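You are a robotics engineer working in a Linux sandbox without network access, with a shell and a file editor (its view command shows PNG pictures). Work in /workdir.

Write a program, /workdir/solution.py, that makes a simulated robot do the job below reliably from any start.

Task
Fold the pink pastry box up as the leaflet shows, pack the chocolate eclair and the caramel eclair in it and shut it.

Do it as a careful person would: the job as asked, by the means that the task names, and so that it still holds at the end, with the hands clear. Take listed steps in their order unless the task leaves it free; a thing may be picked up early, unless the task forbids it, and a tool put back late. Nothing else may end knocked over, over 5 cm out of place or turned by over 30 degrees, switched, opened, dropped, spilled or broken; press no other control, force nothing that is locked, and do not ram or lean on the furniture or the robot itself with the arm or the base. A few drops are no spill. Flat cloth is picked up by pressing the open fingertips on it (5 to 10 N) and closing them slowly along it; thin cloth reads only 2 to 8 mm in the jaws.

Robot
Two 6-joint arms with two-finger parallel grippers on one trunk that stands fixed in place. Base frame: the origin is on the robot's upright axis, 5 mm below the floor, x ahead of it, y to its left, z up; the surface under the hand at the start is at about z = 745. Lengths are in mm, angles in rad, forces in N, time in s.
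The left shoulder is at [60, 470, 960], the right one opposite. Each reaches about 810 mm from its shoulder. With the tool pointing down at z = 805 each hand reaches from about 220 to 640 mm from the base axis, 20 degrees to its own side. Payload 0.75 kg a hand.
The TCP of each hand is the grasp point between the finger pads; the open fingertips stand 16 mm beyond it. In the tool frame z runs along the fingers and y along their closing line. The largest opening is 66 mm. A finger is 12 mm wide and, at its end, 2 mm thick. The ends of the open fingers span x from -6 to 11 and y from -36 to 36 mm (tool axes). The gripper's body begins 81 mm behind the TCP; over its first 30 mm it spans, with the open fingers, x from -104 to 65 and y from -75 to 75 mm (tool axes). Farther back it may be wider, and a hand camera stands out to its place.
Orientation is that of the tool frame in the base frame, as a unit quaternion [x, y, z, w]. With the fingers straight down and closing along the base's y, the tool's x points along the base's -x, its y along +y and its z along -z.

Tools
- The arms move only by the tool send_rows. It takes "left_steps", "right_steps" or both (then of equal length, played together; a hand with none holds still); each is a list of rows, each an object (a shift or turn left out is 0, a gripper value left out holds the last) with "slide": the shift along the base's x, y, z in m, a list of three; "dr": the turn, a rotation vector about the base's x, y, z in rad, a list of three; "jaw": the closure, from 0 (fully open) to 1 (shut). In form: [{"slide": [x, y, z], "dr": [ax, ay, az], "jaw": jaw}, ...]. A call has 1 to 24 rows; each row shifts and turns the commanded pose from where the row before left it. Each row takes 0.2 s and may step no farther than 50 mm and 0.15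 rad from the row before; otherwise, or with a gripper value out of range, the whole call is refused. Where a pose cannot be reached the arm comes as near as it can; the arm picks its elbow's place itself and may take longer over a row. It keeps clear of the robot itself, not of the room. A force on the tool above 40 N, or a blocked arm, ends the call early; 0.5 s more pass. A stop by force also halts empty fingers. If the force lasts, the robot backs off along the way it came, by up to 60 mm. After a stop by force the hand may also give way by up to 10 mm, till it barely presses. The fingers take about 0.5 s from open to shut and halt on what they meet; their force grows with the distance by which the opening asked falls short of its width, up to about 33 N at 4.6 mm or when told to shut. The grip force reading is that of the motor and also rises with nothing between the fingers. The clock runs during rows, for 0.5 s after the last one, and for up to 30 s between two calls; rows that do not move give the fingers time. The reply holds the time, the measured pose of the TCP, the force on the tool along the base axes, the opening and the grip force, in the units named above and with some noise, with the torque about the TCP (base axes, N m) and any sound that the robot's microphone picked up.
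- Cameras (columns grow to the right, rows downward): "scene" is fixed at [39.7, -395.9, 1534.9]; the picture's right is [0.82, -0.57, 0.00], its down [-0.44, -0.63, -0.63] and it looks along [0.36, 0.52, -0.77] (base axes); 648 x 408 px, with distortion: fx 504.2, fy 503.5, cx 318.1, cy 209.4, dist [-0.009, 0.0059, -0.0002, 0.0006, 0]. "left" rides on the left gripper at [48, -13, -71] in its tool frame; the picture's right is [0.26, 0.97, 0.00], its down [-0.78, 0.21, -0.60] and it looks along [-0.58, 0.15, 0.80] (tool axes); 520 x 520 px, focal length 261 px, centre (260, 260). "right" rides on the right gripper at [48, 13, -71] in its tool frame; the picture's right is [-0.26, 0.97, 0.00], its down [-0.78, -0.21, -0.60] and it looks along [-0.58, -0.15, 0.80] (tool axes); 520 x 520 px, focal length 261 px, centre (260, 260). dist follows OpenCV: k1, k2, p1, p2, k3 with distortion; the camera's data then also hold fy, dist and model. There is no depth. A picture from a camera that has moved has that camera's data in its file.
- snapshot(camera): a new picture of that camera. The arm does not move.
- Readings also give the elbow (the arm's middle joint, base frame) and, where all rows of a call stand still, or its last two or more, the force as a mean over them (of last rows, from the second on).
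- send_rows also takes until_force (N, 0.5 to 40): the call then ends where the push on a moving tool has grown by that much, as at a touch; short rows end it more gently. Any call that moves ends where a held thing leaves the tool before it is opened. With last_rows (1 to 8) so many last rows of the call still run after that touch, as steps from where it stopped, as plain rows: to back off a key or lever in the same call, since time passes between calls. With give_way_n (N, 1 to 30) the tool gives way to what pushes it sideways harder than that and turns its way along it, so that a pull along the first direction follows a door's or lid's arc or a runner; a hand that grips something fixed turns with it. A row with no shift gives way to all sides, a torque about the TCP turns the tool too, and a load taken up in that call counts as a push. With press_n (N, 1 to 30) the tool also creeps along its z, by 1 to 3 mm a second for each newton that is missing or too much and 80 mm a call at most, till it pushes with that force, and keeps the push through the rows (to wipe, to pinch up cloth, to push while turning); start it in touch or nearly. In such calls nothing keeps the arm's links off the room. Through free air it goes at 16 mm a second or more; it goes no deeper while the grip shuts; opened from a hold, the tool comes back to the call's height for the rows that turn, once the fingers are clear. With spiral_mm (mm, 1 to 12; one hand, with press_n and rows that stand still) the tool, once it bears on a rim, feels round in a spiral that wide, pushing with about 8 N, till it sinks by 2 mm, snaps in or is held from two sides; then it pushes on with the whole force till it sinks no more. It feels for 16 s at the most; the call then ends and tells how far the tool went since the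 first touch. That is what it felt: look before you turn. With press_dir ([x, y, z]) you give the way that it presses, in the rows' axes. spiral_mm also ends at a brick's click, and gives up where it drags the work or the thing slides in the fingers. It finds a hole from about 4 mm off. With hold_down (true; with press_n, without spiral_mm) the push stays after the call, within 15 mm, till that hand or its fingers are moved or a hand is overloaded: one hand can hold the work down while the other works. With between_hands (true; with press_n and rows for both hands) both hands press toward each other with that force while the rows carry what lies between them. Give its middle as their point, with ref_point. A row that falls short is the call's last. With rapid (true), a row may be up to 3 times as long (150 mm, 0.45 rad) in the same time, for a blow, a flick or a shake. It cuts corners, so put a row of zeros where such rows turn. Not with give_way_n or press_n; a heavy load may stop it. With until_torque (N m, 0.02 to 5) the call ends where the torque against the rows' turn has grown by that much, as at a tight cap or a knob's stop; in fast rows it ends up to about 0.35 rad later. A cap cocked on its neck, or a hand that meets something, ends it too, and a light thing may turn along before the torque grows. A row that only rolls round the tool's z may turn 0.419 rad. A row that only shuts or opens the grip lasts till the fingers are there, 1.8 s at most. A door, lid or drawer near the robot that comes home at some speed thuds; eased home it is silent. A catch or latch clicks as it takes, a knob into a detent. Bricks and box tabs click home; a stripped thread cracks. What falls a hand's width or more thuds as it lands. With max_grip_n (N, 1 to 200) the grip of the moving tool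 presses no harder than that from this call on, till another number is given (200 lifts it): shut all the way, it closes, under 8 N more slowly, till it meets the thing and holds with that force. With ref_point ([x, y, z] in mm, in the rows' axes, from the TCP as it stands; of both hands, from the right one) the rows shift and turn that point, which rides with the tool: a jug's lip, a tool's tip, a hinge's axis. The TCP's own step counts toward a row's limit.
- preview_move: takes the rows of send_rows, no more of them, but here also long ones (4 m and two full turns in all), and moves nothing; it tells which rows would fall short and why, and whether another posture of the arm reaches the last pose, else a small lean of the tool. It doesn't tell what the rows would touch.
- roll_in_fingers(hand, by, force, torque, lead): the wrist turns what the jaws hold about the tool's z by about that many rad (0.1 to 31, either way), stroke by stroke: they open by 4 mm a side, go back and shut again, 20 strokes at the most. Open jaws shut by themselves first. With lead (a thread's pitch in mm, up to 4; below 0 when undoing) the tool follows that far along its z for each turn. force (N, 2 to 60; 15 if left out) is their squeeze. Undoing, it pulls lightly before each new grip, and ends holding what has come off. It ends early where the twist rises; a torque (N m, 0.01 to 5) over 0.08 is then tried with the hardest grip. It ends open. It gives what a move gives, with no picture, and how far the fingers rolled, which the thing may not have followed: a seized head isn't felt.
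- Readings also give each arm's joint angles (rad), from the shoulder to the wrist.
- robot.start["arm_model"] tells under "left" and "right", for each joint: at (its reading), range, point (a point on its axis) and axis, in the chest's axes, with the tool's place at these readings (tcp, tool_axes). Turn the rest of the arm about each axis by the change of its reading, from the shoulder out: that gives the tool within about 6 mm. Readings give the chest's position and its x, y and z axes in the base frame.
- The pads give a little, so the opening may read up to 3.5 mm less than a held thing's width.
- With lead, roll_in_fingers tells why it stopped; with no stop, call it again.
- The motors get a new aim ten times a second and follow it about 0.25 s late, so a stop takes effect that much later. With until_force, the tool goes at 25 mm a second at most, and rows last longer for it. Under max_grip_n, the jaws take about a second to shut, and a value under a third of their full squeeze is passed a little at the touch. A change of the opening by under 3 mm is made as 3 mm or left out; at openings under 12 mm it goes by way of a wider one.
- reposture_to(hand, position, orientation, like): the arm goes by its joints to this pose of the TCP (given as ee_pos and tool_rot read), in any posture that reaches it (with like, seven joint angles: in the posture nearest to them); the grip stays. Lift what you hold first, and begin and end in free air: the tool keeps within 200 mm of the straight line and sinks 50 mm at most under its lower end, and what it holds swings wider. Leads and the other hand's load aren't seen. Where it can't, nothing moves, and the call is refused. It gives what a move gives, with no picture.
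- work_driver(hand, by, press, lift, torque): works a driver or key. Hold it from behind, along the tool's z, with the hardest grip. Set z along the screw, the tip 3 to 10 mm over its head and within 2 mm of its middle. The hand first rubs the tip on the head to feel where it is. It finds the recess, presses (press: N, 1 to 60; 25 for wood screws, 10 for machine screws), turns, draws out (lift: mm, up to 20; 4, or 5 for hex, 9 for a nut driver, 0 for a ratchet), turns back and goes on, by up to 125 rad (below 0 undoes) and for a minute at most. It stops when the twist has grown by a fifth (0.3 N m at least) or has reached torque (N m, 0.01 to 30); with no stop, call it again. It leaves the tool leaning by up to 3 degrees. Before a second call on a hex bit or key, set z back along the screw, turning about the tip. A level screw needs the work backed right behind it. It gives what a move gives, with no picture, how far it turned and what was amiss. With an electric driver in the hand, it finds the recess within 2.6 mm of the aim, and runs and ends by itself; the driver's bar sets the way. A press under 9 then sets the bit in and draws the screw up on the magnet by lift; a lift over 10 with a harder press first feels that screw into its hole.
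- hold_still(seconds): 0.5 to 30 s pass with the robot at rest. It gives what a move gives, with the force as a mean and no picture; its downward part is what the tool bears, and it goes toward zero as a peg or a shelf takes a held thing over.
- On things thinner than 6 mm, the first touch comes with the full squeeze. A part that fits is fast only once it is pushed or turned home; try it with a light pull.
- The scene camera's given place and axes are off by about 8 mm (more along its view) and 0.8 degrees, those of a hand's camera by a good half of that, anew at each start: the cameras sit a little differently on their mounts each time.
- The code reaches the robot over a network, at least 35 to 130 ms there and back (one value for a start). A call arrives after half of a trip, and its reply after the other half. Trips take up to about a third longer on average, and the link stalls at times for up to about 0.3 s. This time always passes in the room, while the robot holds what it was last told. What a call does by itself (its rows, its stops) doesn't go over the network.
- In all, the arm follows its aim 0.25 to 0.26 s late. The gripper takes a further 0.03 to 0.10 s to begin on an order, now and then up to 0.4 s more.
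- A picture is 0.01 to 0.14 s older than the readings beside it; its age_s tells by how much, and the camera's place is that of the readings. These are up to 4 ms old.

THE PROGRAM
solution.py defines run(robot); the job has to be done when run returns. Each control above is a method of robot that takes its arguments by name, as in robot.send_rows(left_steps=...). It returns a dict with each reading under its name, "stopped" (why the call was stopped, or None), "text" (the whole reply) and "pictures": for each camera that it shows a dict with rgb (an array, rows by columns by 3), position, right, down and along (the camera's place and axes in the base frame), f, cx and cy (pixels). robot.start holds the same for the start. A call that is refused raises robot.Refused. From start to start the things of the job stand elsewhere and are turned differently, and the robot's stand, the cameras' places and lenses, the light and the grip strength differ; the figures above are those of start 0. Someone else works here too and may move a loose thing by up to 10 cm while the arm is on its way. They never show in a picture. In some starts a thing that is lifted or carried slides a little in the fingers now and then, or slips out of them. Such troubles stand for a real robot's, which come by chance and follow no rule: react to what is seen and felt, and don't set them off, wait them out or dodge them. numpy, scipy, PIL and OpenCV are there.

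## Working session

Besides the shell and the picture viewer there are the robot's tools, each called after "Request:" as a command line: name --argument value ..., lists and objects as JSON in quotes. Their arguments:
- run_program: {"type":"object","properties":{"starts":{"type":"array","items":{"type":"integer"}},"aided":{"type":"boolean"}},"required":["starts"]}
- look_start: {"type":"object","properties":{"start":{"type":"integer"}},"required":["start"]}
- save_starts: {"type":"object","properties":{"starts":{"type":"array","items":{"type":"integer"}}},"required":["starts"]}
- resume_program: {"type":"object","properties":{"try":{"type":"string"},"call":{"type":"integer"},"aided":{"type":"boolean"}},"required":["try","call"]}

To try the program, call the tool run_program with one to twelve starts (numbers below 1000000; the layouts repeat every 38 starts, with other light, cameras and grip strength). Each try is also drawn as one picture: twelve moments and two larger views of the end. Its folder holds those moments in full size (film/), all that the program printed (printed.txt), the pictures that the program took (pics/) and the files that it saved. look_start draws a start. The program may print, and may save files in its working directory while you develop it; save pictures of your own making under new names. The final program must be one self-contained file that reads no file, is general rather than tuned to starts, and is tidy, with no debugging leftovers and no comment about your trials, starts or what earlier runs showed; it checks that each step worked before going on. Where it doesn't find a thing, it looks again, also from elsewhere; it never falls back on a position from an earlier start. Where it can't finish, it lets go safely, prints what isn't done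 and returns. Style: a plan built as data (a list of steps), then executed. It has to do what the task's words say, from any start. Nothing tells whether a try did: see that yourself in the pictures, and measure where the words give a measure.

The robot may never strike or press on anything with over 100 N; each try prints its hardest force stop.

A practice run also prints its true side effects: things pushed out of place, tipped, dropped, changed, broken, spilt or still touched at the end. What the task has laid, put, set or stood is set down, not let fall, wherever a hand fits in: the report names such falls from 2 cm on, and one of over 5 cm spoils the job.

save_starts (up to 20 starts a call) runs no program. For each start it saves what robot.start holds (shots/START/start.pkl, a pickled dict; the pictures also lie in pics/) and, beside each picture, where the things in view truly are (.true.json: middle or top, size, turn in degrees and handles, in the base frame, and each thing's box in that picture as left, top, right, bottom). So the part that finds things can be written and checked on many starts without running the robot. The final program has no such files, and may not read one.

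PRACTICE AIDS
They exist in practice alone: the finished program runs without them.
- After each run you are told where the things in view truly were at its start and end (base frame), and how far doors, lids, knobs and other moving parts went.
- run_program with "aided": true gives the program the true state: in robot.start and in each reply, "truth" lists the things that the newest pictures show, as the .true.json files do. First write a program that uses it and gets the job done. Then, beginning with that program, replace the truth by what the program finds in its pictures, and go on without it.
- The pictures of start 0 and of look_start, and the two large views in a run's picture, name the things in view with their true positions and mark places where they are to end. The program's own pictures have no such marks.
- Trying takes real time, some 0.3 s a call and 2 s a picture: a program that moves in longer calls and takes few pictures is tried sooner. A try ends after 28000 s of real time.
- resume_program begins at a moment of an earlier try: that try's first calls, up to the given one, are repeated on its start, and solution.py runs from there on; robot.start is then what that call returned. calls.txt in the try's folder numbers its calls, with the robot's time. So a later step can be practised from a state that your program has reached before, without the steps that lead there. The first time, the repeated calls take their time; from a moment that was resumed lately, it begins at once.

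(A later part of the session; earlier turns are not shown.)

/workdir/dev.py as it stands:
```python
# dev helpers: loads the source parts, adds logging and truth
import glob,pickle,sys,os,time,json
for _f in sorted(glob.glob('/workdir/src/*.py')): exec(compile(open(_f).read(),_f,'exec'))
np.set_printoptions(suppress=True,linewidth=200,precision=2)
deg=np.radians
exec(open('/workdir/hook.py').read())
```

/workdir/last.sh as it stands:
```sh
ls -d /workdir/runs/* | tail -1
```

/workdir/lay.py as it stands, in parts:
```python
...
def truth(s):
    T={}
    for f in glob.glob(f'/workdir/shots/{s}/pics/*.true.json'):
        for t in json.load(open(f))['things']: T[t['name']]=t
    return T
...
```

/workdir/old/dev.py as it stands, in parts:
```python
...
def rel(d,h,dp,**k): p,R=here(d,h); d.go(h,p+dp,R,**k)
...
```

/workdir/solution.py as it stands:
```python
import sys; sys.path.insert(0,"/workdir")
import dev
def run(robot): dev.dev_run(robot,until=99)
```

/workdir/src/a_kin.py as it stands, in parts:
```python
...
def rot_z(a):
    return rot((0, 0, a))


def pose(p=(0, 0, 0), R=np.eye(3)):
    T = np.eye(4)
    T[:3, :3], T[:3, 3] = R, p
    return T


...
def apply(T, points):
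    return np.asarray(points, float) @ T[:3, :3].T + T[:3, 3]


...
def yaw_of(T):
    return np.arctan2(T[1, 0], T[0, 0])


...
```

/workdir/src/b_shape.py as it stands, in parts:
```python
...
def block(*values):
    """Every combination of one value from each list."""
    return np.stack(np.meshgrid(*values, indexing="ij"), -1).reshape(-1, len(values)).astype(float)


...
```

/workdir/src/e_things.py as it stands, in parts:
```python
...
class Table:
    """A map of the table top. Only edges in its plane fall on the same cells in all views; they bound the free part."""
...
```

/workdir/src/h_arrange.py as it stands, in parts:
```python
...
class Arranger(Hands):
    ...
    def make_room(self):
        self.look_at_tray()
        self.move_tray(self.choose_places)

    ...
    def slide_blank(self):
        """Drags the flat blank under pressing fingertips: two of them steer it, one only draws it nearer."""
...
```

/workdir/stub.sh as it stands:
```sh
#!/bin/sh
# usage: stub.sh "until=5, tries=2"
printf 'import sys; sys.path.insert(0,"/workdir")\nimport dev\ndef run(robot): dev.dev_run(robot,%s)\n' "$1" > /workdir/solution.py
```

```bash
cd /workdir; cat $(./last.sh)/out.txt; tail -12 $(./last.sh)/log.txt
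```

```text
resumed (np.float64(0.7999999999999261), '/workdir/runs/058_start36/step_15.json')
== 15 pack the chocolate eclair call 342 t573 at [402 90]-90
look#352 pack:44 look:173 0s sh0.84 n355 moved[-3 0]1 err[-4 0]0 lt=92/85 rt=99/83 ri=90/96
== 16 pack the caramel eclair call 368 t620 at [360 3]-89
look#372 pack:44 look:173 0s sh0.83 n349 moved[0 -0]-0 err[-4 -0]-0 lt=94/85 rt=104/83 ri=90/96
== 17 fold the lid's left wing call 387 t649 at [360 3]-89
look#398 fold_wing:267 present_lid:263 look:173 0s sh0.79 n241 moved[1 0]-0 err[-4 0]-0 lt=95/85 rt=102/83 ri=90/96
look#409 fold_wing:269 twist:255 look:173 0s sh0.78 n259 moved[-1 -0]-0 err[-4 -0]1 lt=95/85 rt=102/83 ri=90/96
== 18 fold the lid's right wing call 416 t707 at [352 -1]-90
look#423 fold_wing:267 present_lid:263 look:173 0s sh0.80 n275 moved[5 2]1 err[-4 0]0 lt=97/85 rt=105/83 ri=90/96
look#434 fold_wing:269 twist:255 look:173 0s sh0.85 n275 moved[2 -1]1 err[-4 -0]0 lt=96/85 rt=104/83 ri=90/96
== 19 fold the tuck flap call 441 t757 at [353 -7]-89
look#449 fold_flap:275 present_lid:263 look:173 0s sh0.84 n256 moved[1 -1]1 err[-4 0]-0 lt=95/85 rt=104/83 ri=90/96
look#460 fold_flap:276 twist:255 look:173 0s sh0.77 n242 moved[-0 1]-0 err[-4 0]1 lfe=85/89 lt=94/85 rt=104/83 ri=90/96
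== 20 lower the lid call 461 t796 at [380 -1]-90
look#469 swing_lid:294 0s sh0.79 n326 moved[-0 4]-1 err[-4 0]1 lfe=84/89 lo=94/90 lt=94/85 rt=109/83 ri=90/96
look#479 swing_lid:302 look:167 1s sh0.74 n292 moved[0 5]-1 err[-5 1]0 flap=110/103 lfe=84/89 lt=92/85 rt=110/83 ri=90/96
== 21 press the lid shut call 480 t821 at [389 -1]-92
look#489 press_lid:312 look:173 0s sh0.85 n252 moved[2 -0]0 err[-3 0]0 lfe=79/89 lt=92/85 lw=95/103 rt=111/83 ri=90/96 rw=95/101
== 22 put the tray back call 490 t843 at [389 -3]-92
== 23 take the hands away call 491 t843 at [389 -3]-92
DONE t857 F=89 lfe=89 li=94 lt=85 lo=90 lbe=89 B=91 rfe=89 ri=96 rt=83 ro=90 flap=88 lw=103 lid=92 rbe=89 rw=101
look#489 press_lid:312 look:173 0s sh0.85 n252 moved[2 -0]0 err[-3 0]0 lfe=79/89 lt=92/85 lw=95/103 rt=111/83 ri=90/96 rw=95/101
== 22 put the tray back call 490 t843 at [389 -3]-92
== 23 take the hands away call 491 t843 at [389 -3]-92
#492 t847 withdraw:163 |
#493 t849 withdraw:164 | l[-303 -82 327] e[-0.1 0.6 2] F[-0 0 -3] g65.7
#494 t850 withdraw:163 |
#495 t852 withdraw:164 | r[13 -42 248] e[-0.8 -1.5 -0.1] F[1 0 -3] g65.9
#496 t852 withdraw:167 |
#497 t854 withdraw:168 stand_by:94 travel:57 travel:212 | l[-291 -78 257] e[-0.9 -0.1 0.4] F[-1 -0 2] g65.7
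#498 t855 withdraw:167 | l[-291 -78 256] e[-0.7 -0.4 -0.8] F[-1 -2 -0] g65.7
#499 t857 withdraw:168 stand_by:94 travel:57 travel:212 | r[208 -64 256] e[-1.2 -1.8 -0.7] F[-4 5 1] g65.9
DONE t857 F=89 lfe=89 li=94 lt=85 lo=90 lbe=89 B=91 rfe=89 ri=96 rt=83 ro=90 flap=88 lw=103 lid=92 rbe=89 rw=101
```

View /workdir/runs/059_start36/film.png

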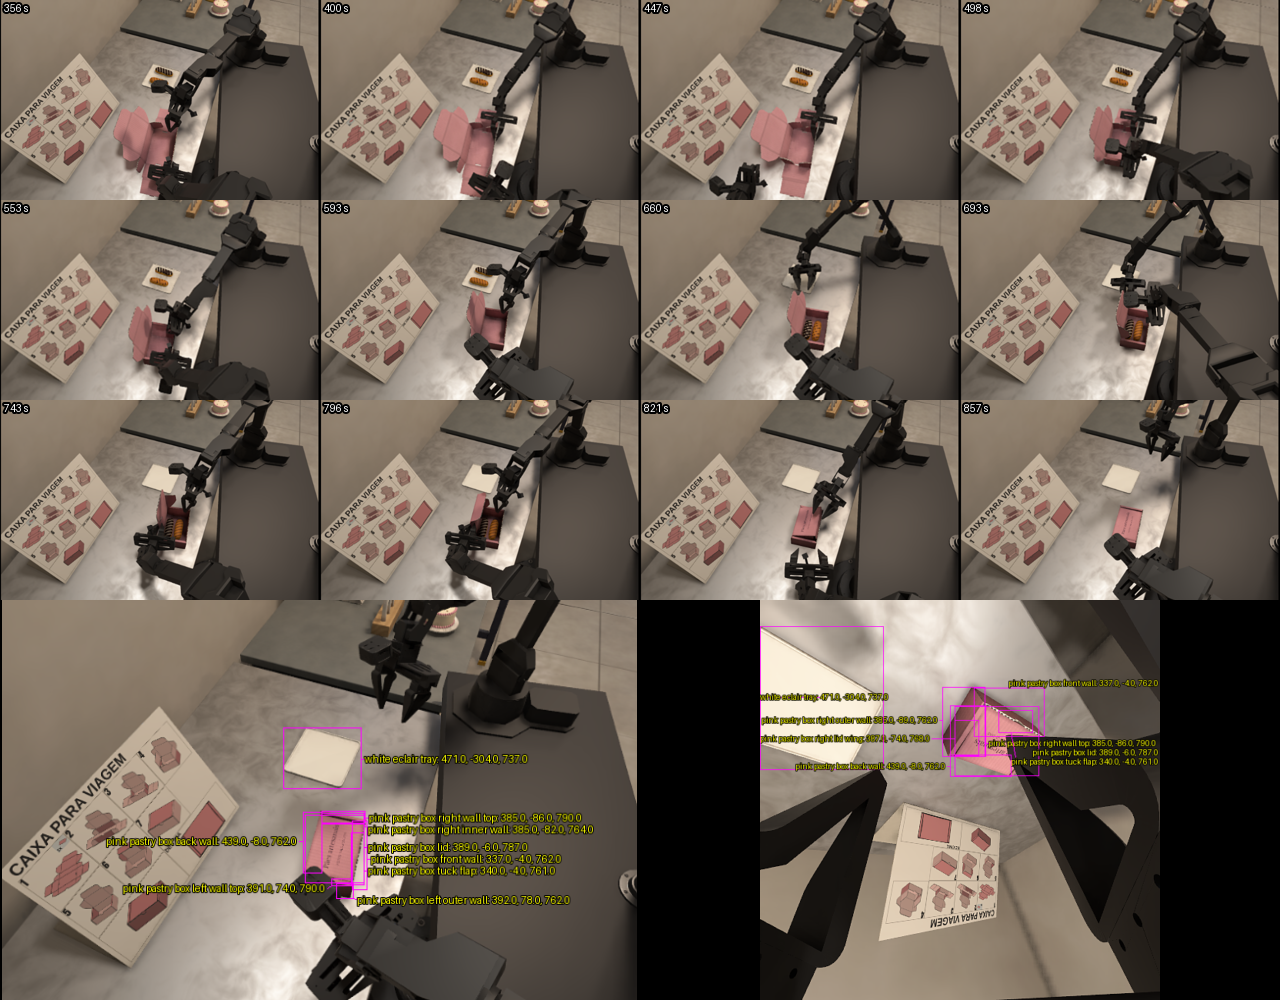

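```bash
cd /workdir; grep -v "travel\|look#" runs/059_start36/log.txt | sed -n '6,200p' | cut -c1-200 | grep -v '|$' | sed 's/ F\[[^]]*\]//g' | head -75
```

```text
#355 t599 pack:47 | r[340 98 15] e[0.1 -2.2 1.7] g56.5
#356 t602 pack:48 | r[341 97 12] e[0.6 -3.9 -1.5] g31.3
#357 t603 pack:49 | r[341 97 12] e[0.7 -3.9 -1.5] g29.4
#358 t604 pack:51 carry_eclair:32 | r[340 99 48] e[0.1 -1.6 0.1] g29.4
#359 t610 pack:56 carry_eclair:32 | r[1 -8 81] e[0.8 -2.4 -0.7] g29.4
#360 t611 pack:56 carry_eclair:32 | r[1 -1 82] e[0.7 -2.7 -1.1] g29.4
#361 t612 pack:57 carry_eclair:32 | r[1 18 37] e[0.9 -1.6 0.8] g29.6
#362 t614 pack:58 carry_eclair:32 | r[0 24 18] e[0.3 -2.1 1.4] g29.6
#363 t615 pack:59 | r[-0 24 18] e[-0 -1.7 1.4] g35.7
#365 t619 pack:61 | r[0 -16 97] e[0.1 -1.2 1.6] g35.7
#366 t620 pack:62 | r[0 -17 97] e[0.1 -1.7 2] g65.5
== 16 pack the caramel eclair call 368 t620 at [360 3]-89
#375 t631 pack:47 | r[270 112 15] e[2.3 -2.4 2] g56.3
#376 t634 pack:48 | r[269 111 13] e[2.1 -3.1 0.1] g31.5
#378 t636 pack:51 carry_eclair:32 | r[268 113 48] e[0.8 -1.3 0.4] g30.9
#379 t641 pack:56 carry_eclair:32 | r[2 -13 87] e[2 -1.5 1.3] g30.9
#380 t642 pack:57 carry_eclair:32 | r[2 -14 37] e[2.1 -1.8 1.4] g30.9
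#381 t644 pack:58 carry_eclair:32 | r[2 -14 17] e[2.2 -1.7 1.1] g30.9
#382 t645 pack:59 | r[2 -13 17] e[2.4 -1.4 0.7] g37.0 box[358 -1 -90 0] d[4 -2]
#384 t648 pack:61 | r[1 -17 95] e[1.3 -1.7 -0.2] g37.0
#385 t649 pack:62 | r[2 -18 95] e[2.1 -2.8 -0] g65.9
== 17 fold the lid's left wing call 387 t649 at [360 3]-89
#390 t663 fold_wing:267 present_lid:259 hold_lid:118 | r[50 71 110] e[0.2 -1.2 0.5] g1.9
#392 t665 fold_wing:267 present_lid:259 hold_lid:132 | r[51 59 113] e[0.5 -1.7 0.4] g1.9 lid=-11
#393 t666 fold_wing:267 present_lid:262 carry:155 | r[51 59 112] e[0.6 -1.8 0.3] g1.9
#394 t667 fold_wing:267 present_lid:262 carry:157 | r[51 61 113] e[1.1 -0.1 0.7] g1.9 box[352 -5 -90 0] d[5 0]
#400 t678 fold_wing:269 twist:248 | l[-106 60 123] e[-1.2 -0.6 -0.8] g1.9
#402 t683 fold_wing:269 twist:251 | l[-52 36 129] e[-0.2 -1 1.1] g1.9 lw=128
#404 t690 fold_wing:269 twist:253 | l[-83 31 130] e[-0.6 0.1 1.4] g19.7 r[49 60 113] e[0.8 -1.1 0.8] g1.9 lw=72
#405 t691 fold_wing:269 twist:254 draw_back:74 | l[-88 24 168] e[-0.4 1.9 1.3] g19.7
#411 t700 fold_wing:271 hold_lid:127 | l[-97 50 115] e[-2.1 -0.2 1.3] g47.7
#412 t702 fold_wing:271 hold_lid:129 | l[-43 61 113] e[-1.9 0.8 1.2] g5.5 r[53 63 113] e[3.9 1.6 0.5] g1.9 box[354 -8 -91 0] d[7 2] lw=172
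#414 t704 fold_wing:271 hold_lid:132 | l[-43 61 113] e[-2.3 1.8 1] g5.5
== 18 fold the lid's right wing call 416 t707 at [352 -1]-90
#417 t709 fold_wing:267 present_lid:260 let_go:145 | r[50 60 113] e[0.9 -1.6 0.6] g32.3
#418 t711 fold_wing:267 present_lid:260 let_go:146 | r[135 57 112] e[-0.5 -1.9 -0.3] g32.3
#425 t727 fold_wing:269 twist:248 | r[106 61 122] e[1 -1.8 -1.3] g1.9 box[353 -10 -90 0] d[5 -0]
#427 t732 fold_wing:269 twist:251 | l[-45 58 114] e[0.2 -0.5 1.7] g5.5 r[52 34 127] e[0.2 -2.7 -0.4] g1.9 rw=127
#429 t739 fold_wing:269 twist:253 | r[84 30 128] e[1.4 -1.7 -0.6] g20.2 rw=72
#430 t740 fold_wing:269 twist:254 draw_back:74 | r[87 21 168] e[-0.7 -1.2 0.9] g20.2
#436 t749 fold_wing:271 hold_lid:127 | r[96 47 114] e[1.1 -3.2 0] g48.1
#437 t752 fold_wing:271 hold_lid:129 | l[-49 62 113] e[-3.1 2.6 1.2] g5.5 r[44 60 112] e[2.6 -0 0] g5.2 box[355 -7 -90 0] d[-0 2] rw=172
#439 t754 fold_wing:271 hold_lid:132 | r[44 60 112] e[2.6 0.9 -0.2] g5.2
== 19 fold the tuck flap call 441 t757 at [353 -7]-89
#442 t761 fold_flap:275 present_lid:260 let_go:148 | l[-48 60 113] e[-2.2 1.1 1.2] g5.5 r[109 38 115] e[-0.7 -1.8 -0] g65.7 box[354 -9 -90 0] d[2 1] rw=101
#444 t767 fold_flap:275 present_lid:262 carry:155 | l[-48 60 114] e[-2 0.8 1.3] g5.2
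#445 t768 fold_flap:275 present_lid:262 carry:157 | l[-46 58 113] e[0.3 -1.3 0.7] g5.2 box[379 -5 -91 0] d[5 -1]
#451 t778 fold_flap:276 twist:248 | r[26 74 189] e[0.6 -1.7 -1] g1.9
#453 t784 fold_flap:276 twist:251 | r[25 33 150] e[0.1 -0.3 1.6] g1.9 flap=108
#455 t790 fold_flap:276 twist:253 | r[25 39 175] e[-0.5 -2 -1.7] g19.7 flap=61
#456 t791 fold_flap:276 twist:254 draw_back:74 | r[43 12 198] e[-0.7 -1.1 -1.3] g19.7
== 20 lower the lid call 461 t796 at [380 -1]-90
#463 t804 swing_lid:289 | r[5 52 143] e[-0 -0.6 0.2] g53.8 flap=101
#464 t806 swing_lid:290 | l[-47 42 113] e[-0.8 -0.9 0.7] g5.2 r[6 27 140] e[0.6 -1.6 -0] g53.8 box[381 -4 -90 0] d[3 1] lid=6
#465 t809 swing_lid:292 let_go:148 | l[-110 24 112] e[-0.3 -0.2 1.4] g65.7 r[5 25 140] e[-0.1 -3 -0.1] g53.8 box[384 -5 -92 0] d[4 4] flap=99 lw=104
#466 t811 swing_lid:293 | l[-161 -19 151] e[-0.8 0.7 0.8] g65.7
#470 t813 swing_lid:296 | r[4 10 127] e[-1.3 -2.7 2.7] g43.5 box[382 -5 -92 0] d[4 -2] flap=111 lid=18
#471 t814 swing_lid:296 | r[4 -7 114] e[-1.3 -3 2.2] g43.5 lid=33
#472 t815 swing_lid:296 | r[4 -20 98] e[-1.4 -3.6 1.8] g43.7 lid=48
#473 t817 swing_lid:296 | r[4 -25 85] e[-0.8 -3.2 0] g44.1 box[384 -6 -92 0] d[5 -0] lid=60
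#474 t818 swing_lid:296 | r[5 -28 76] e[-0.3 -3.3 -0] g43.9 B=91 flap=108 lid=67
#475 t819 swing_lid:296 | r[2 -27 74] e[-2.8 -0.1 9] g45.4 box[389 -4 -93 0] d[3 5] flap=106
#476 t821 swing_lid:300 | r[5 -32 114] e[-0.2 -1.9 -0.9] g46.2 box[388 -6 -92 0] d[5 4] flap=103
== 21 press the lid shut call 480 t821 at [389 -1]-92
#482 t830 press_lid:308 | r[2 -32 57] e[2.3 -2.3 -2.7] g0.0 flap=88 lid=92
#484 t835 press_lid:310 | r[0 -32 109] e[0.5 -1.5 -1] g0.0
== 22 put the tray back call 490 t843 at [389 -3]-92
== 23 take the hands away call 491 t843 at [389 -3]-92
#493 t849 withdraw:164 | l[-303 -82 327] e[-0.1 0.6 2] g65.7
#495 t852 withdraw:164 | r[13 -42 248] e[-0.8 -1.5 -0.1] g65.9
#498 t855 withdraw:167 | l[-291 -78 256] e[-0.7 -0.4 -0.8] g65.7
DONE t857 F=89 lfe=89 li=94 lt=85 lo=90 lbe=89 B=91 rfe=89 ri=96 rt=83 ro=90 flap=88 lw=103 lid=92 rbe=89 rw=101
```

```bash
cd /workdir && cat > arr.py <<'E'
import os; os.environ['OPENBLAS_NUM_THREADS']='1'
from ideal import *
from lay import truth
def fake_table(T):
    t=Table.__new__(Table); ground=block(np.arange(0,720,CELL),np.arange(0,1400,CELL),(0,)).reshape(180,350,3)+(*t.CORNER,735)
    free=ground[...,0]>200; leaflet=np.zeros_like(free)
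    for k,v in T.items():
        if 'leaflet' in k:
            p=np.abs(apply(inv(pose(v['centre'],rot_z(deg(v['yaw'])))),ground)[...,:2]); leaflet=(p<vec(*v['size'][:2])/2+6).all(-1)
    leaflet[-1,-1]=True; free&=~leaflet; e=distance_transform_edt
    t.inland=(e(free)-e(~free))*CELL; t.room=(e(~leaflet)-e(leaflet))*CELL; return t
pl=lambda T:fmt(f'{T[:2,3].round()}{np.degrees(yaw_of(T)):.0f}')
class A(Ideal):
    def look_at_tray(s): s.eclairs={k:s.tray@T for k,T in s.rel.items()}
    def glance(s,*a): s.trail.append(pl(s.place)); return True
def make(s):
    T=truth(s); P=lambda v,z:pose((*v['centre'][:2],z),rot_z(deg(v['yaw'])))
    b=A(P(T['pink pastry box'],735),{},False); b.table=fake_table(T); b.trail=[]
    b.eclairs={k:P(T[k+' eclair'],751) for k in KINDS if k+' eclair' in T}
    b.tray=P(T['white eclair tray'],735) if 'white eclair tray' in T else pose((*np.mean([e[:2,3] for e in b.eclairs.values()],0),735),b.eclairs['caramel'][:3,:3])
    b.rel={k:inv(b.tray)@e for k,e in b.eclairs.items()}; return b,T
if __name__=='__main__':
  for s in map(int,sys.argv[1:]):
    b,T=make(s); o=[s,any('leaflet' in k for k in T),pl(b.place),'tray',pl(b.tray)]; t=time.time()
    try:
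        b.make_room(); o+=['by',b.tray_moved[:2].round(),*map(pl,b.places.values())]; b.slide_blank()
    except Failure as e: o+=[e,[f'{f.name}:{f.lineno}' for f in traceback.extract_tb(e.__traceback__)][1:-1]]
    pr(*o,'|',*b.trail,b.rig.warn or '',round(time.time()-t)); sys.stdout.flush()
E
timeout 560 python3 arr.py $(seq 0 2 37) > a0.txt 2>&1 & timeout 560 python3 arr.py $(seq 1 2 37) > a1.txt 2>&1; wait; sort -n a0.txt a1.txt
```

```text
0 False [343 103]-110 tray [442 -190]-158 by [10 -20] [335 88]-82 [400 135]-94 [360 0]-90 [352 0]-90 [380 0]-91 | [335 88]-82 2
1 True [324 128]-29 tray [467 -97]-111 by [50 -110] [345 60]-82 [395 95]-92 [360 0]-90 [352 0]-90 [380 0]-91 | [349 87]-62 [345 60]-82 3
2 False [500 240]51 tray [556 -127]50 by [-40 -70] [345 60]-82 [395 95]-92 [360 0]-90 [352 0]-90 [380 0]-91 | [417 168]18 [376 106]-12 [358 96]-42 [347 53]-72 [345 60]-82 4
3 False [273 233]-72 tray [510 -46]-156 by [10 -160] [345 60]-82 [395 95]-92 [360 0]-90 [352 0]-90 [380 0]-91 | [325 180]-82 [345 120]-82 [345 60]-82 3
4 False [327 -14]-89 tray [460 -262]127 by [0 0] [345 60]-82 [395 95]-92 [360 0]-90 [352 0]-90 [380 0]-91 | [345 40]-82 [345 60]-82 2
5 False [339 80]-56 tray [424 -352]32 by [0 0] [345 60]-82 [395 50]-90 [360 0]-90 [352 0]-90 [380 0]-91 | [345 60]-82 1
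6 False [287 50]-61 tray [341 -334]-136 by [0 0] [345 60]-82 [395 50]-90 [360 0]-90 [352 0]-90 [380 0]-91 | [345 60]-82 1
7 False [315 -3]-94 tray [454 -311]83 by [0 0] [345 60]-82 [395 50]-90 [360 0]-90 [352 0]-90 [380 0]-91 | [345 40]-82 [345 60]-82 2
8 False [335 127]-89 tray [374 -262]168 by [0 0] [345 60]-82 [395 95]-92 [360 0]-90 [352 0]-90 [380 0]-91 | [345 60]-82 1
9 False [315 76]-109 tray [550 -211]32 by [-10 -30] [345 60]-82 [395 50]-90 [360 0]-90 [352 0]-90 [380 0]-91 | [345 60]-82 2
10 False [372 142]-129 tray [390 -238]6 by [0 0] [345 60]-82 [400 135]-94 [360 0]-90 [352 0]-90 [380 0]-91 | [345 74]-102 [345 60]-82 2
11 False [326 161]-91 tray [436 -165]20 by [20 -40] [335 88]-82 [400 135]-94 [360 0]-90 [352 0]-90 [380 0]-91 | [335 88]-82 2
12 False [396 128]-127 tray [474 -207]158 by [10 -30] [345 60]-82 [395 95]-92 [360 0]-90 [352 0]-90 [380 0]-91 | [345 74]-102 [345 60]-82 2
13 False [406 127]-123 tray [346 -214]87 by [0 0] [335 88]-82 [400 135]-94 [360 0]-90 [352 0]-90 [380 0]-91 | [335 95]-92 [335 88]-82 2
14 False [385 98]-72 tray [375 -212]171 by [0 0] [335 88]-82 [400 135]-94 [360 0]-90 [352 0]-90 [380 0]-91 | [335 88]-82 1
15 False [333 149]-66 tray [586 -108]10 by [-60 -110] [345 60]-82 [395 95]-92 [360 0]-90 [352 0]-90 [380 0]-91 | [345 100]-82 [345 60]-82 2
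16 False [322 110]-81 tray [506 -140]138 by [0 -50] [345 60]-82 [395 95]-92 [360 0]-90 [352 0]-90 [380 0]-91 | [345 60]-82 2
17 False [386 147]-75 tray [447 -293]-4 by [0 0] [345 60]-82 [395 95]-92 [360 0]-90 [352 0]-90 [380 0]-91 | [345 100]-82 [345 60]-82 2
18 False [311 150]-66 tray [397 -332]-178 by [0 0] [345 60]-82 [395 50]-90 [360 0]-90 [352 0]-90 [380 0]-91 | [345 100]-82 [345 60]-82 2
19 False [333 295]-111 tray [469 0]-37 by [40 -190] [345 60]-82 [395 95]-92 [360 0]-90 [352 0]-90 [380 0]-91 | [345 220]-82 [345 160]-82 [345 100]-82 [345 60]-82 4
20 False [319 -28]-115 tray [255 -324]-168 by [50 0] [345 60]-82 [395 50]-90 [360 0]-90 [352 0]-90 [380 0]-91 | [345 7]-92 [345 60]-82 2
21 False [307 106]-53 tray [337 -273]82 by [0 0] [345 60]-82 [395 95]-92 [360 0]-90 [352 0]-90 [380 0]-91 | [345 60]-82 1
22 False [357 88]-91 tray [266 -278]116 by [40 0] [345 60]-82 [395 95]-92 [360 0]-90 [352 0]-90 [380 0]-91 | [345 60]-82 2
23 False [376 117]-76 tray [540 -296]65 by [0 0] [345 60]-82 [395 50]-90 [360 0]-90 [352 0]-90 [380 0]-91 | [345 60]-82 1
24 False [352 126]-55 tray [488 -175]116 by [20 -20] [345 60]-82 [400 135]-94 [360 0]-90 [352 0]-90 [380 0]-91 | [345 80]-82 [345 60]-82 2
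25 False [376 84]-96 tray [500 -230]-110 by [0 0] [345 60]-82 [395 95]-92 [360 0]-90 [352 0]-90 [380 0]-91 | [345 60]-82 1
26 False [370 99]-88 tray [315 -427]35 by [0 0] [345 60]-82 [395 50]-90 [360 0]-90 [352 0]-90 [380 0]-91 | [345 60]-82 1
27 False [317 15]-102 tray [246 -352]-162 by [60 0] [345 60]-82 [395 50]-90 [360 0]-90 [352 0]-90 [380 0]-91 | [345 60]-82 2
28 False [372 339]-54 tray [458 -60]-2 by [60 -150] [345 60]-82 [395 95]-92 [360 0]-90 [352 0]-90 [380 0]-91 | [345 300]-82 [345 240]-82 [345 180]-82 [345 120]-82 [345 60]-82 5
29 False [372 211]-90 tray [471 -173]-139 by [30 -30] [345 60]-82 [395 95]-92 [360 0]-90 [352 0]-90 [380 0]-91 | [345 140]-82 [345 80]-82 [345 60]-82 3
30 False [323 277]-81 tray [366 -93]-4 by [-40 -120] [335 88]-82 [400 135]-94 [360 0]-90 [352 0]-90 [380 0]-91 | [335 208]-82 [335 148]-82 [335 88]-82 3
31 False [391 268]-59 tray [427 -105]-166 by [20 -100] [335 88]-82 [400 135]-94 [360 0]-90 [352 0]-90 [380 0]-91 | [335 228]-82 [335 168]-82 [335 108]-82 [335 88]-82 4
32 False [348 245]-118 tray [279 -178]132 by [50 -70] [335 88]-82 [400 135]-94 [360 0]-90 [352 0]-90 [380 0]-91 | [335 175]-92 [335 108]-82 [335 88]-82 3
33 True [293 175]-102 tray [457 -146]131 by [50 -50] [318 60]-80 [395 95]-92 [360 0]-90 [352 0]-90 [380 0]-91 | [297 107]-90 [318 60]-80 3
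34 False [359 124]-133 tray [520 -194]-91 by [0 0] [345 60]-82 [400 135]-94 [345 20]-90 [352 0]-90 [392 25]-98 | [345 74]-102 [345 60]-82 2
35 False [339 129]-101 tray [486 -150]-160 by [20 -40] [335 88]-82 [400 135]-94 [360 0]-90 [352 0]-90 [380 0]-91 | [335 88]-82 2
36 False [356 6]-98 tray [470 -304]172 by [0 0] [345 60]-82 [395 50]-90 [360 0]-90 [352 0]-90 [380 0]-91 | [345 60]-82 1
37 False [422 174]-86 tray [565 -64]158 by [-40 -150] [345 60]-82 [395 50]-90 [360 0]-90 [352 0]-90 [380 0]-91 | [365 120]-82 [345 60]-82 2
```

```bash
cd /workdir && ./stub.sh "until=99,tries=2"
```

```text
(no output)
```

Request:
run_program --starts '[0,1,2,3,15,19,20,28,30,32,33,37]' --aided true

```text
start 0: the program ran to its end; ended at 773 s after 470 calls; force stops 0; side effects: none; picture: runs/060_start0/film.png
truly, at the start (base frame, mm): pink pastry box middle [343.0, 103.0, 747.0], turned -110.0 degrees; chocolate eclair middle [477.0, -175.0, 762.0], turned -70.0 degrees; pink pastry box inside top [347.0, 102.0, 748.0], turned -110.0 degrees; caramel eclair middle [407.0, -204.0, 762.0], turned -66.0 degrees; white eclair tray middle [442.0, -190.0, 749.0], turned -158.0 degrees; pink pastry box right inner wall middle [285.0, -58.0, 747.0], turned to -0.0 degrees (shut 90.0, open 0.0); pink pastry box right back ear middle [382.0, -19.0, 747.0], turned to 0.0 degrees (shut 90.0, open 0.0); pink pastry box front wall middle [269.0, 130.0, 747.0], turned to 0.0 degrees (shut 90.0, open 0.0); pink pastry box right lid wing middle [460.0, -37.0, 747.0], turned to 0.0 degrees (shut 90.0, open 0.0); pink pastry box back wall middle [418.0, 76.0, 747.0], turned to -0.0 degrees (shut 90.0, open 0.0); pink pastry box right wall top middle [295.0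, -30.0, 747.0], turned to -0.0 degrees (shut 90.0, open 0.0); pink pastry box right outer wall middle [306.0, -1.0, 747.0], turned to -0.0 degrees (shut 90.0, open 0.0); pink pastry box left outer wall middle [381.0, 208.0, 747.0], turned to -0.0 degrees (shut 90.0, open 0.0); pink pastry box right front ear middle [236.0, 33.0, 747.0], turned to -0.0 degrees (shut 90.0, open 0.0); pink pastry box left front ear middle [305.0, 226.0, 747.0], turned to -0.0 degrees (shut 90.0, open 0.0); pink pastry box left back ear middle [451.0, 173.0, 747.0], turned to 0.0 degrees (shut 90.0, open 0.0)
truly, at the end (base frame, mm): pink pastry box middle [360.0, -2.0, 747.0], turned -90.0 degrees; chocolate eclair middle [390.0, -22.0, 761.0], turned -97.0 degrees; pink pastry box inside top [364.0, -2.0, 748.0], turned -90.0 degrees; caramel eclair middle [350.0, -9.0, 761.0], turned -91.0 degrees; pink pastry box front wall middle [309.0, -3.0, 774.0], turned to 89.1 degrees (shut 90.0, open 0.0); pink pastry box right wall top middle [361.0, -83.0, 802.0], turned to 90.6 degrees (shut 90.0, open 0.0); pink pastry box lid middle [433.0, -2.0, 847.0], turned to -24.4 degrees (shut 90.0, open 0.0); pink pastry box back wall middle [412.0, -2.0, 774.0], turned to 90.0 degrees (shut 90.0, open 0.0); pink pastry box left wall top middle [360.0, 78.0, 802.0], turned to 94.9 degrees (shut 90.0, open 0.0); pink pastry box right inner wall middle [361.0, -79.0, 775.0], turned to 88.7 degrees (shut 90.0, open 0.0); pink pastry box left inner wall middle [360.0, 74.0, 775.0], turned to 84.3 degrees (shut 90.0, open 0.0); pink pastry box left front ear middle [331.0, 78.0, 773.0], turned to 89.4 degrees (shut 90.0, open 0.0); pink pastry box left outer wall middle [360.0, 81.0, 775.0], turned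 to 89.5 degrees (shut 90.0, open 0.0); pink pastry box left back ear middle [389.0, 78.0, 773.0], turned to 89.4 degrees (shut 90.0, open 0.0); pink pastry box right lid wing middle [434.0, -94.0, 847.0], turned to -2.0 degrees (shut 90.0, open 0.0); pink pastry box left lid wing middle [432.0, 90.0, 848.0], turned to 2.7 degrees (shut 90.0, open 0.0)
truly, parts that move: pink pastry box right inner wall turns from 90 (shut) to 0 (open) degrees: -0 at the start, -0 to 109.2 on the way, 88.7 at the end; pink pastry box right back ear turns from 90 (shut) to 0 (open) degrees: 0 at the start, -21.5 to 136 on the way, 89.4 at the end; pink pastry box front wall turns from 90 (shut) to 0 (open) degrees: 0 at the start, 0 to 92.7 on the way, 89.1 at the end; pink pastry box right lid wing turns from 90 (shut) to 0 (open) degrees: 0 at the start, -3.9 to 1.4 on the way, -2 at the end; pink pastry box back wall turns from 90 (shut) to 0 (open) degrees: -0 at the start, -0 to 145.7 on the way, 90 at the end; pink pastry box right wall top turns from 90 (shut) to 0 (open) degrees: -0 at the start, -0.1 to 97.3 on the way, 90.6 at the end; pink pastry box right outer wall turns from 90 (shut) to 0 (open) degrees: -0 at the start, -0.3 to 90.5 on the way, 89.5 at the end; pink pastry box left outer wall turns from 90 (shut) to 0 (open) degrees: -0 at the start, -0 to 90.5 on the way, 89.5 at the end

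start 1: the program ran to its end; ended at 601 s after 325 calls; force stops 0; side effects: eclair tray was pushed out of place; pastry box front is still touched; picture: runs/060_start1/film.png
truly, at the start (base frame, mm): pink pastry box middle [324.0, 128.0, 744.0], turned -29.0 degrees; chocolate eclair middle [481.0, -62.0, 759.0], turned -23.0 degrees; pink pastry box inside top [326.0, 132.0, 746.0], turned -29.0 degrees; caramel eclair middle [453.0, -132.0, 759.0], turned -19.0 degrees; pink pastry box lid middle [400.0, 265.0, 744.0], turned to -0.0 degrees (shut 90.0, open 0.0); pink pastry box tuck flap middle [435.0, 329.0, 744.0], turned to -0.0 degrees (shut 90.0, open 0.0); leaflet middle [593.0, 432.0, 875.0], turned -52.0 degrees; pink pastry box right lid wing middle [480.0, 221.0, 744.0], turned to 0.0 degrees (shut 90.0, open 0.0); pink pastry box back wall middle [362.0, 197.0, 744.0], turned to -0.0 degrees (shut 90.0, open 0.0); pink pastry box left lid wing middle [319.0, 310.0, 744.0], turned to 0.0 degrees (shut 90.0, open 0.0); pink pastry box right back ear middle [451.0, 146.0, 744.0], turned to 0.0 degrees (shut 90.0, open 0.0); white eclair tray middle [467.0, -97.0, 747.0], turned -111.0 degrees; pink pastry box right front ear middle [376.0, 11.0, 744.0], turned to -0.0 degrees (shut 90.0, open 0.0); pink pastry box left back ear middle [272.0, 245.0, 744.0], turned to 0.0 degrees (shut 90.0, open 0.0); pink pastry box front wall middle [286.0, 59.0, 744.0], turned to 0.0 degrees (shut 90.0, open 0.0); pink pastry box right outer wall middle [421.0, 74.0, 744.0], turned to -0.0 degrees (shut 90.0, open 0.0)
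truly, at the end (base frame, mm): pink pastry box middle [414.0, 81.0, 745.0], turned -90.0 degrees; chocolate eclair middle [531.0, -160.0, 759.0], turned -23.0 degrees; pink pastry box inside top [418.0, 81.0, 746.0], turned -90.0 degrees; caramel eclair middle [503.0, -232.0, 759.0], turned -20.0 degrees; pink pastry box front wall middle [346.0, 80.0, 767.0], turned to 52.9 degrees (shut 90.0, open 0.0); pink pastry box right front ear middle [365.0, -2.0, 779.0], turned to 84.0 degrees (shut 90.0, open 0.0); pink pastry box right outer wall middle [415.0, -30.0, 745.0], turned to 0.4 degrees (shut 90.0, open 0.0); pink pastry box left front ear middle [364.0, 162.0, 779.0], turned to 85.3 degrees (shut 90.0, open 0.0); pink pastry box right back ear middle [450.0, -4.0, 774.0], turned to 77.7 degrees (shut 90.0, open 0.0); pink pastry box right wall top middle [415.0, -61.0, 745.0], turned to 0.2 degrees (shut 90.0, open 0.0); pink pastry box back wall middle [471.0, 81.0, 771.0], turned to 78.5 degrees (shut 90.0, open 0.0); pink pastry box right inner wall middle [415.0, -91.0, 745.0], turned to 0.0 degrees (shut 90.0, open 0.0); pink pastry box left back ear middle [449.0, 165.0, 774.0], turned to 80.4 degrees (shut 90.0, open 0.0); pink pastry box left outer wall middle [413.0, 192.0, 745.0], turned to -0.0 degrees (shut 90.0, open 0.0); pink pastry box lid middle [498.0, 81.0, 843.0], turned to -13.6 degrees (shut 90.0, open 0.0); pink pastry box right lid wing middle [500.0, -11.0, 843.0], turned to -1.1 degrees (shut 90.0, open 0.0)
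truly, parts that move: pink pastry box lid turns from 90 (shut) to 0 (open) degrees: -0 at the start, -39.5 to 5.9 on the way, -13.6 at the end; pink pastry box tuck flap turns from 90 (shut) to 0 (open) degrees: -0 at the start, -1.5 to 1.3 on the way, -1.3 at the end; pink pastry box right lid wing turns from 90 (shut) to 0 (open) degrees: 0 at the start, -1.2 to 1.4 on the way, -1.1 at the end; pink pastry box back wall turns from 90 (shut) to 0 (open) degrees: -0 at the start, -0 to 142.2 on the way, 78.5 at the end; pink pastry box left lid wing turns from 90 (shut) to 0 (open) degrees: 0 at the start, -12.7 to 43.1 on the way, 13.1 at the end; pink pastry box right back ear turns from 90 (shut) to 0 (open) degrees: 0 at the start, -12.7 to 137.3 on the way, 77.7 at the end; pink pastry box right front ear turns from 90 (shut) to 0 (open) degrees: -0 at the start, -11.7 to 155.2 on the way, 84 at the end; pink pastry box left back ear turns from 90 (shut) to 0 (open) degrees: 0 at the start, -12.7 to 141.8 on the way, 80.4 at the end

start 2: the program ran to its end; ended at 117 s after 77 calls; force stops 0; side effects: none; picture: runs/060_start2/film.png
truly, at the start (base frame, mm): pink pastry box middle [500.0, 240.0, 741.0], turned 51.0 degrees; chocolate eclair middle [527.0, -102.0, 756.0], turned 46.0 degrees; pink pastry box inside top [497.0, 243.0, 742.0], turned 51.0 degrees; caramel eclair middle [584.0, -152.0, 756.0], turned 50.0 degrees; pink pastry box back wall middle [439.0, 290.0, 741.0], turned to -0.0 degrees (shut 90.0, open 0.0); pink pastry box lid middle [379.0, 339.0, 741.0], turned to -0.0 degrees (shut 90.0, open 0.0); pink pastry box right back ear middle [505.0, 368.0, 741.0], turned to 0.0 degrees (shut 90.0, open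 0.0); pink pastry box right lid wing middle [437.0, 411.0, 741.0], turned to 0.0 degrees (shut 90.0, open 0.0); pink pastry box left back ear middle [376.0, 210.0, 741.0], turned to 0.0 degrees (shut 90.0, open 0.0); pink pastry box left lid wing middle [321.0, 268.0, 741.0], turned to 0.0 degrees (shut 90.0, open 0.0); pink pastry box tuck flap middle [322.0, 386.0, 741.0], turned to -0.0 degrees (shut 90.0, open 0.0); pink pastry box right outer wall middle [571.0, 326.0, 741.0], turned to -0.0 degrees (shut 90.0, open 0.0); pink pastry box left outer wall middle [430.0, 154.0, 741.0], turned to -0.0 degrees (shut 90.0, open 0.0); pink pastry box right wall top middle [590.0, 350.0, 741.0], turned to -0.0 degrees (shut 90.0, open 0.0); pink pastry box front wall middle [561.0, 190.0, 741.0], turned to 0.0 degrees (shut 90.0, open 0.0); pink pastry box left wall top middle [411.0, 130.0, 741.0], turned to -0.0 degrees (shut 90.0, open 0.0)
truly, at the end (base frame, mm): pink pastry box middle [500.0, 240.0, 741.0], turned 51.0 degrees; chocolate eclair middle [527.0, -102.0, 756.0], turned 46.0 degrees; pink pastry box inside top [497.0, 243.0, 742.0], turned 51.0 degrees; caramel eclair middle [584.0, -152.0, 756.0], turned 50.0 degrees; white eclair tray middle [556.0, -127.0, 743.0], turned -42.0 degrees; pink pastry box left lid wing middle [321.0, 268.0, 741.0], turned to 0.0 degrees (shut 90.0, open 0.0); pink pastry box lid middle [379.0, 339.0, 741.0], turned to -0.0 degrees (shut 90.0, open 0.0); pink pastry box left back ear middle [376.0, 210.0, 741.0], turned to 0.0 degrees (shut 90.0, open 0.0); pink pastry box tuck flap middle [322.0, 386.0, 741.0], turned to -0.0 degrees (shut 90.0, open 0.0); pink pastry box back wall middle [439.0, 290.0, 741.0],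 turned to -0.0 degrees (shut 90.0, open 0.0); pink pastry box right lid wing middle [437.0, 411.0, 741.0], turned to 0.0 degrees (shut 90.0, open 0.0); pink pastry box left outer wall middle [430.0, 154.0, 741.0], turned to -0.0 degrees (shut 90.0, open 0.0); pink pastry box left wall top middle [411.0, 130.0, 741.0], turned to -0.0 degrees (shut 90.0, open 0.0); pink pastry box left inner wall middle [392.0, 107.0, 741.0], turned to -0.0 degrees (shut 90.0, open 0.0); pink pastry box right back ear middle [505.0, 368.0, 741.0], turned to 0.0 degrees (shut 90.0, open 0.0); pink pastry box left front ear middle [496.0, 112.0, 741.0], turned to -0.0 degrees (shut 90.0, open 0.0)
truly, parts that move: pink pastry box back wall turns from 90 (shut) to 0 (open) degrees: -0 at the start, -0 to -0 on the way, -0 at the end; pink pastry box lid turns from 90 (shut) to 0 (open) degrees: -0 at the start, -0 to -0 on the way, -0 at the end; pink pastry box right back ear turns from 90 (shut) to 0 (open) degrees: 0 at the start, 0 to 0 on the way, 0 at the end; pink pastry box right lid wing turns from 90 (shut) to 0 (open) degrees: 0 at the start, 0 to 0 on the way, 0 at the end; pink pastry box left back ear turns from 90 (shut) to 0 (open) degrees: 0 at the start, 0 to 0 on the way, 0 at the end; pink pastry box left lid wing turns from 90 (shut) to 0 (open) degrees: 0 at the start, 0 to 0 on the way, 0 at the end; pink pastry box tuck flap turns from 90 (shut) to 0 (open) degrees: -0 at the start, -0 to -0 on the way, -0 at the end; pink pastry box right outer wall turns from 90 (shut) to 0 (open) degrees: -0 at the start, -0 to -0 on the way, -0 at the end

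start 3: the program ran to its end; ended at 547 s after 309 calls; force stops 0; side effects: eclair tray was pushed out of place; pastry box front is still touched; pastry box right front ear is still touched; picture: runs/060_start3/film.png
truly, at the start (base frame, mm): pink pastry box middle [273.0, 233.0, 748.0], turned -72.0 degrees; chocolate eclair middle [525.0, -82.0, 763.0], turned -160.0 degrees; pink pastry box inside top [277.0, 234.0, 750.0], turned -72.0 degrees; caramel eclair middle [496.0, -11.0, 763.0], turned -156.0 degrees; pink pastry box right inner wall middle [326.0, 69.0, 748.0], turned to -0.0 degrees (shut 90.0, open 0.0); pink pastry box left lid wing middle [395.0, 368.0, 748.0], turned to 0.0 degrees (shut 90.0, open 0.0); pink pastry box left back ear middle [316.0, 354.0, 748.0], turned to 0.0 degrees (shut 90.0, open 0.0); pink pastry box right wall top middle [317.0, 98.0, 748.0], turned to -0.0 degrees (shut 90.0, open 0.0); pink pastry box lid middle [422.0, 281.0, 748.0], turned to -0.0 degrees (shut 90.0, open 0.0); pink pastry box back wall middle [349.0, 257.0, 748.0], turned to -0.0 degrees (shut 90.0, open 0.0); pink pastry box right front ear middle [231.0, 112.0, 748.0], turned to -0.0 degrees (shut 90.0, open 0.0); pink pastry box right outer wall middle [307.0, 127.0, 748.0], turned to -0.0 degrees (shut 90.0, open 0.0); pink pastry box left outer wall middle [239.0, 338.0, 748.0], turned to -0.0 degrees (shut 90.0, open 0.0); pink pastry box left wall top middle [230.0, 368.0, 748.0], turned to -0.0 degrees (shut 90.0, open 0.0); pink pastry box tuck flap middle [492.0, 303.0, 748.0], turned to -0.0 degrees (shut 90.0, open 0.0); pink pastry box left inner wall middle [221.0, 396.0, 748.0], turned to -0.0 degrees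 (shut 90.0, open 0.0)
truly, at the end (base frame, mm): pink pastry box middle [390.0, 154.0, 749.0], turned -81.0 degrees; chocolate eclair middle [526.0, -231.0, 763.0], turned -160.0 degrees; pink pastry box inside top [394.0, 154.0, 750.0], turned -81.0 degrees; caramel eclair middle [497.0, -160.0, 763.0], turned -156.0 degrees; pink pastry box front wall middle [324.0, 143.0, 770.0], turned to 53.5 degrees (shut 90.0, open 0.0); pink pastry box right front ear middle [355.0, 58.0, 781.0], turned to 67.6 degrees (shut 90.0, open 0.0); pink pastry box right outer wall middle [408.0, 44.0, 748.0], turned to 0.8 degrees (shut 90.0, open 0.0); pink pastry box right back ear middle [439.0, 75.0, 778.0], turned to 76.2 degrees (shut 90.0, open 0.0); pink pastry box left front ear middle [329.0, 226.0, 783.0], turned to 84.6 degrees (shut 90.0, open 0.0); pink pastry box right wall top middle [413.0, 13.0, 749.0], turned to 0.1 degrees (shut 90.0, open 0.0); pink pastry box back wall middle [447.0, 162.0, 776.0], turned to 78.0 degrees (shut 90.0, open 0.0); pink pastry box right inner wall middle [418.0, -16.0, 749.0], turned to 0.1 degrees (shut 90.0, open 0.0); pink pastry box left outer wall middle [373.0, 263.0, 749.0], turned to -0.1 degrees (shut 90.0, open 0.0); pink pastry box lid middle [500.0, 171.0, 815.0], turned to -63.2 degrees (shut 90.0, open 0.0); pink pastry box left back ear middle [435.0, 264.0, 774.0], turned to -11.3 degrees (shut 90.0, open 0.0); pink pastry box right lid wing middle [515.0, 80.0, 815.0], turned to 1.1 degrees (shut 90.0, open 0.0)
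truly, parts that move: pink pastry box right inner wall turns from 90 (shut) to 0 (open) degrees: -0 at the start, -0 to 0.1 on the way, 0.1 at the end; pink pastry box left lid wing turns from 90 (shut) to 0 (open) degrees: 0 at the start, -36.4 to 43 on the way, -16 at the end; pink pastry box left back ear turns from 90 (shut) to 0 (open) degrees: 0 at the start, -26.6 to 0.1 on the way, -11.3 at the end; pink pastry box right wall top turns from 90 (shut) to 0 (open) degrees: -0 at the start, -0 to 0.1 on the way, 0.1 at the end; pink pastry box lid turns from 90 (shut) to 0 (open) degrees: -0 at the start, -107.7 to 5.6 on the way, -63.2 at the end; pink pastry box back wall turns from 90 (shut) to 0 (open) degrees: -0 at the start, -0 to 147.5 on the way, 78 at the end; pink pastry box right front ear turns from 90 (shut) to 0 (open) degrees: -0 at the start, -9.3 to 148.6 on the way, 67.6 at the end; pink pastry box right outer wall turns from 90 (shut) to 0 (open) degrees: -0 at the start, -0 to 0.8 on the way, 0.8 at the end

start 15: the program ran to its end; ended at 260 s after 148 calls; force stops 0; side effects: eclair tray was pushed out of place; picture: runs/060_start15/film.png
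truly, at the start (base frame, mm): pink pastry box middle [333.0, 149.0, 743.0], turned -66.0 degrees; chocolate eclair middle [581.0, -70.0, 759.0], turned 6.0 degrees; pink pastry box inside top [336.0, 151.0, 745.0], turned -66.0 degrees; caramel eclair middle [591.0, -145.0, 758.0], turned 10.0 degrees; pink pastry box front wall middle [261.0, 117.0, 743.0], turned to 0.0 degrees (shut 90.0, open 0.0); pink pastry box back wall middle [405.0, 181.0, 743.0], turned to -0.0 degrees (shut 90.0, open 0.0); pink pastry box right outer wall middle [378.0, 48.0, 743.0], turned to -0.0 degrees (shut 90.0, open 0.0); pink pastry box right front ear middle [303.0, 24.0, 743.0], turned to -0.0 degrees (shut 90.0, open 0.0); pink pastry box left outer wall middle [287.0, 250.0, 743.0], turned to -0.0 degrees (shut 90.0, open 0.0); pink pastry box left front ear middle [220.0, 211.0, 743.0], turned to -0.0 degrees (shut 90.0, open 0.0); pink pastry box right back ear middle [445.0, 87.0, 743.0], turned to 0.0 degrees (shut 90.0, open 0.0); pink pastry box right wall top middle [390.0, 19.0, 743.0], turned to -0.0 degrees (shut 90.0, open 0.0); pink pastry box left back ear middle [362.0, 274.0, 743.0], turned to 0.0 degrees (shut 90.0, open 0.0); pink pastry box left wall top middle [275.0, 279.0, 743.0], turned to -0.0 degrees (shut 90.0, open 0.0); pink pastry box right inner wall middle [403.0, -8.0, 743.0], turned to -0.0 degrees (shut 90.0, open 0.0); pink pastry box lid middle [475.0, 213.0, 743.0], turned to -0.0 degrees (shut 90.0, open 0.0)
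truly, at the end (base frame, mm): pink pastry box middle [343.0, 62.0, 743.0], turned -80.0 degrees; chocolate eclair middle [522.0, -180.0, 759.0], turned 6.0 degrees; pink pastry box inside top [347.0, 62.0, 745.0], turned -80.0 degrees; caramel eclair middle [533.0, -255.0, 758.0], turned 10.0 degrees; pink pastry box lid middle [497.0, 89.0, 743.0], turned to 0.0 degrees (shut 90.0, open 0.0); pink pastry box tuck flap middle [570.0, 102.0, 743.0], turned to -0.0 degrees (shut 90.0, open 0.0); pink pastry box right lid wing middle [514.0, -1.0, 743.0], turned to 0.0 degrees (shut 90.0, open 0.0); pink pastry box back wall middle [421.0, 76.0, 743.0], turned to -0.0 degrees (shut 90.0, open 0.0); pink pastry box right back ear middle [437.0, -25.0, 743.0], turned to 0.0 degrees (shut 90.0, open 0.0); pink pastry box left lid wing middle [482.0, 180.0, 743.0], turned to 0.0 degrees (shut 90.0, open 0.0); pink pastry box left back ear middle [402.0, 176.0, 743.0], turned to 0.0 degrees (shut 90.0, open 0.0); pink pastry box left inner wall middle [313.0, 231.0, 743.0], turned to 0.0 degrees (shut 90.0, open 0.0); pink pastry box right outer wall middle [363.0, -48.0, 743.0], turned to 0.0 degrees (shut 90.0, open 0.0); leaflet middle [707.0, 269.0, 875.0], turned -65.0 degrees; pink pastry box left wall top middle [318.0, 201.0, 743.0], turned to -0.0 degrees (shut 90.0, open 0.0); pink pastry box right wall top middle [368.0, -78.0, 743.0], turned to -0.0 degrees (shut 90.0, open 0.0)
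truly, parts that move: pink pastry box front wall turns from 90 (shut) to 0 (open) degrees: 0 at the start, 0 to 0 on the way, 0 at the end; pink pastry box back wall turns from 90 (shut) to 0 (open) degrees: -0 at the start, -0 to -0 on the way, -0 at the end; pink pastry box right outer wall turns from 90 (shut) to 0 (open) degrees: -0 at the start, -0 to -0 on the way, 0 at the end; pink pastry box right front ear turns from 90 (shut) to 0 (open) degrees: -0 at the start, -0 to -0 on the way, 0 at the end; pink pastry box left outer wall turns from 90 (shut) to 0 (open) degrees: -0 at the start, -0 to -0 on the way, 0 at the end; pink pastry box left front ear turns from 90 (shut) to 0 (open) degrees: -0 at the start, -0 to -0 on the way, 0 at the end; pink pastry box right back ear turns from 90 (shut) to 0 (open) degrees: 0 at the start, 0 to 0 on the way, 0 at the end; pink pastry box right wall top turns from 90 (shut) to 0 (open) degrees: -0 at the start, -0 to -0 on the way, -0 at the end

start 19: the program ran to its end; ended at 710 s after 406 calls; force stops 0; side effects: eclair tray was pushed out of place; chocolate eclair was let fall 3 cm into its place; picture: runs/060_start19/film.png
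truly, at the start (base frame, mm): pink pastry box middle [333.0, 295.0, 743.0], turned -111.0 degrees; chocolate eclair middle [493.0, 30.0, 758.0], turned -41.0 degrees; pink pastry box inside top [337.0, 293.0, 744.0], turned -111.0 degrees; caramel eclair middle [445.0, -29.0, 758.0], turned -37.0 degrees; pink pastry box front wall middle [260.0, 323.0, 743.0], turned to 0.0 degrees (shut 90.0, open 0.0); pink pastry box left front ear middle [298.0, 418.0, 743.0], turned to -0.0 degrees (shut 90.0, open 0.0); pink pastry box left outer wall middle [373.0, 398.0, 743.0], turned to -0.0 degrees (shut 90.0, open 0.0); pink pastry box left wall top middle [385.0, 427.0, 743.0], turned to -0.0 degrees (shut 90.0, open 0.0); pink pastry box back wall middle [407.0, 266.0, 743.0], turned to -0.0 degrees (shut 90.0, open 0.0); small cake middle [533.0, -808.0, 776.0], turned -75.0 degrees; pink pastry box left back ear middle [442.0, 362.0, 743.0], turned to 0.0 degrees (shut 90.0, open 0.0); pink pastry box right front ear middle [224.0, 228.0, 743.0], turned to -0.0 degrees (shut 90.0, open 0.0); cake pillar middle [671.0, -664.0, 806.0], turned -75.0 degrees; pink pastry box left inner wall middle [395.0, 455.0, 743.0], turned to -0.0 degrees (shut 90.0, open 0.0); pink pastry box right outer wall middle [293.0, 191.0, 743.0], turned to -0.0 degrees (shut 90.0, open 0.0); pink pastry box right back ear middle [368.0, 171.0, 743.0], turned to 0.0 degrees (shut 90.0, open 0.0)
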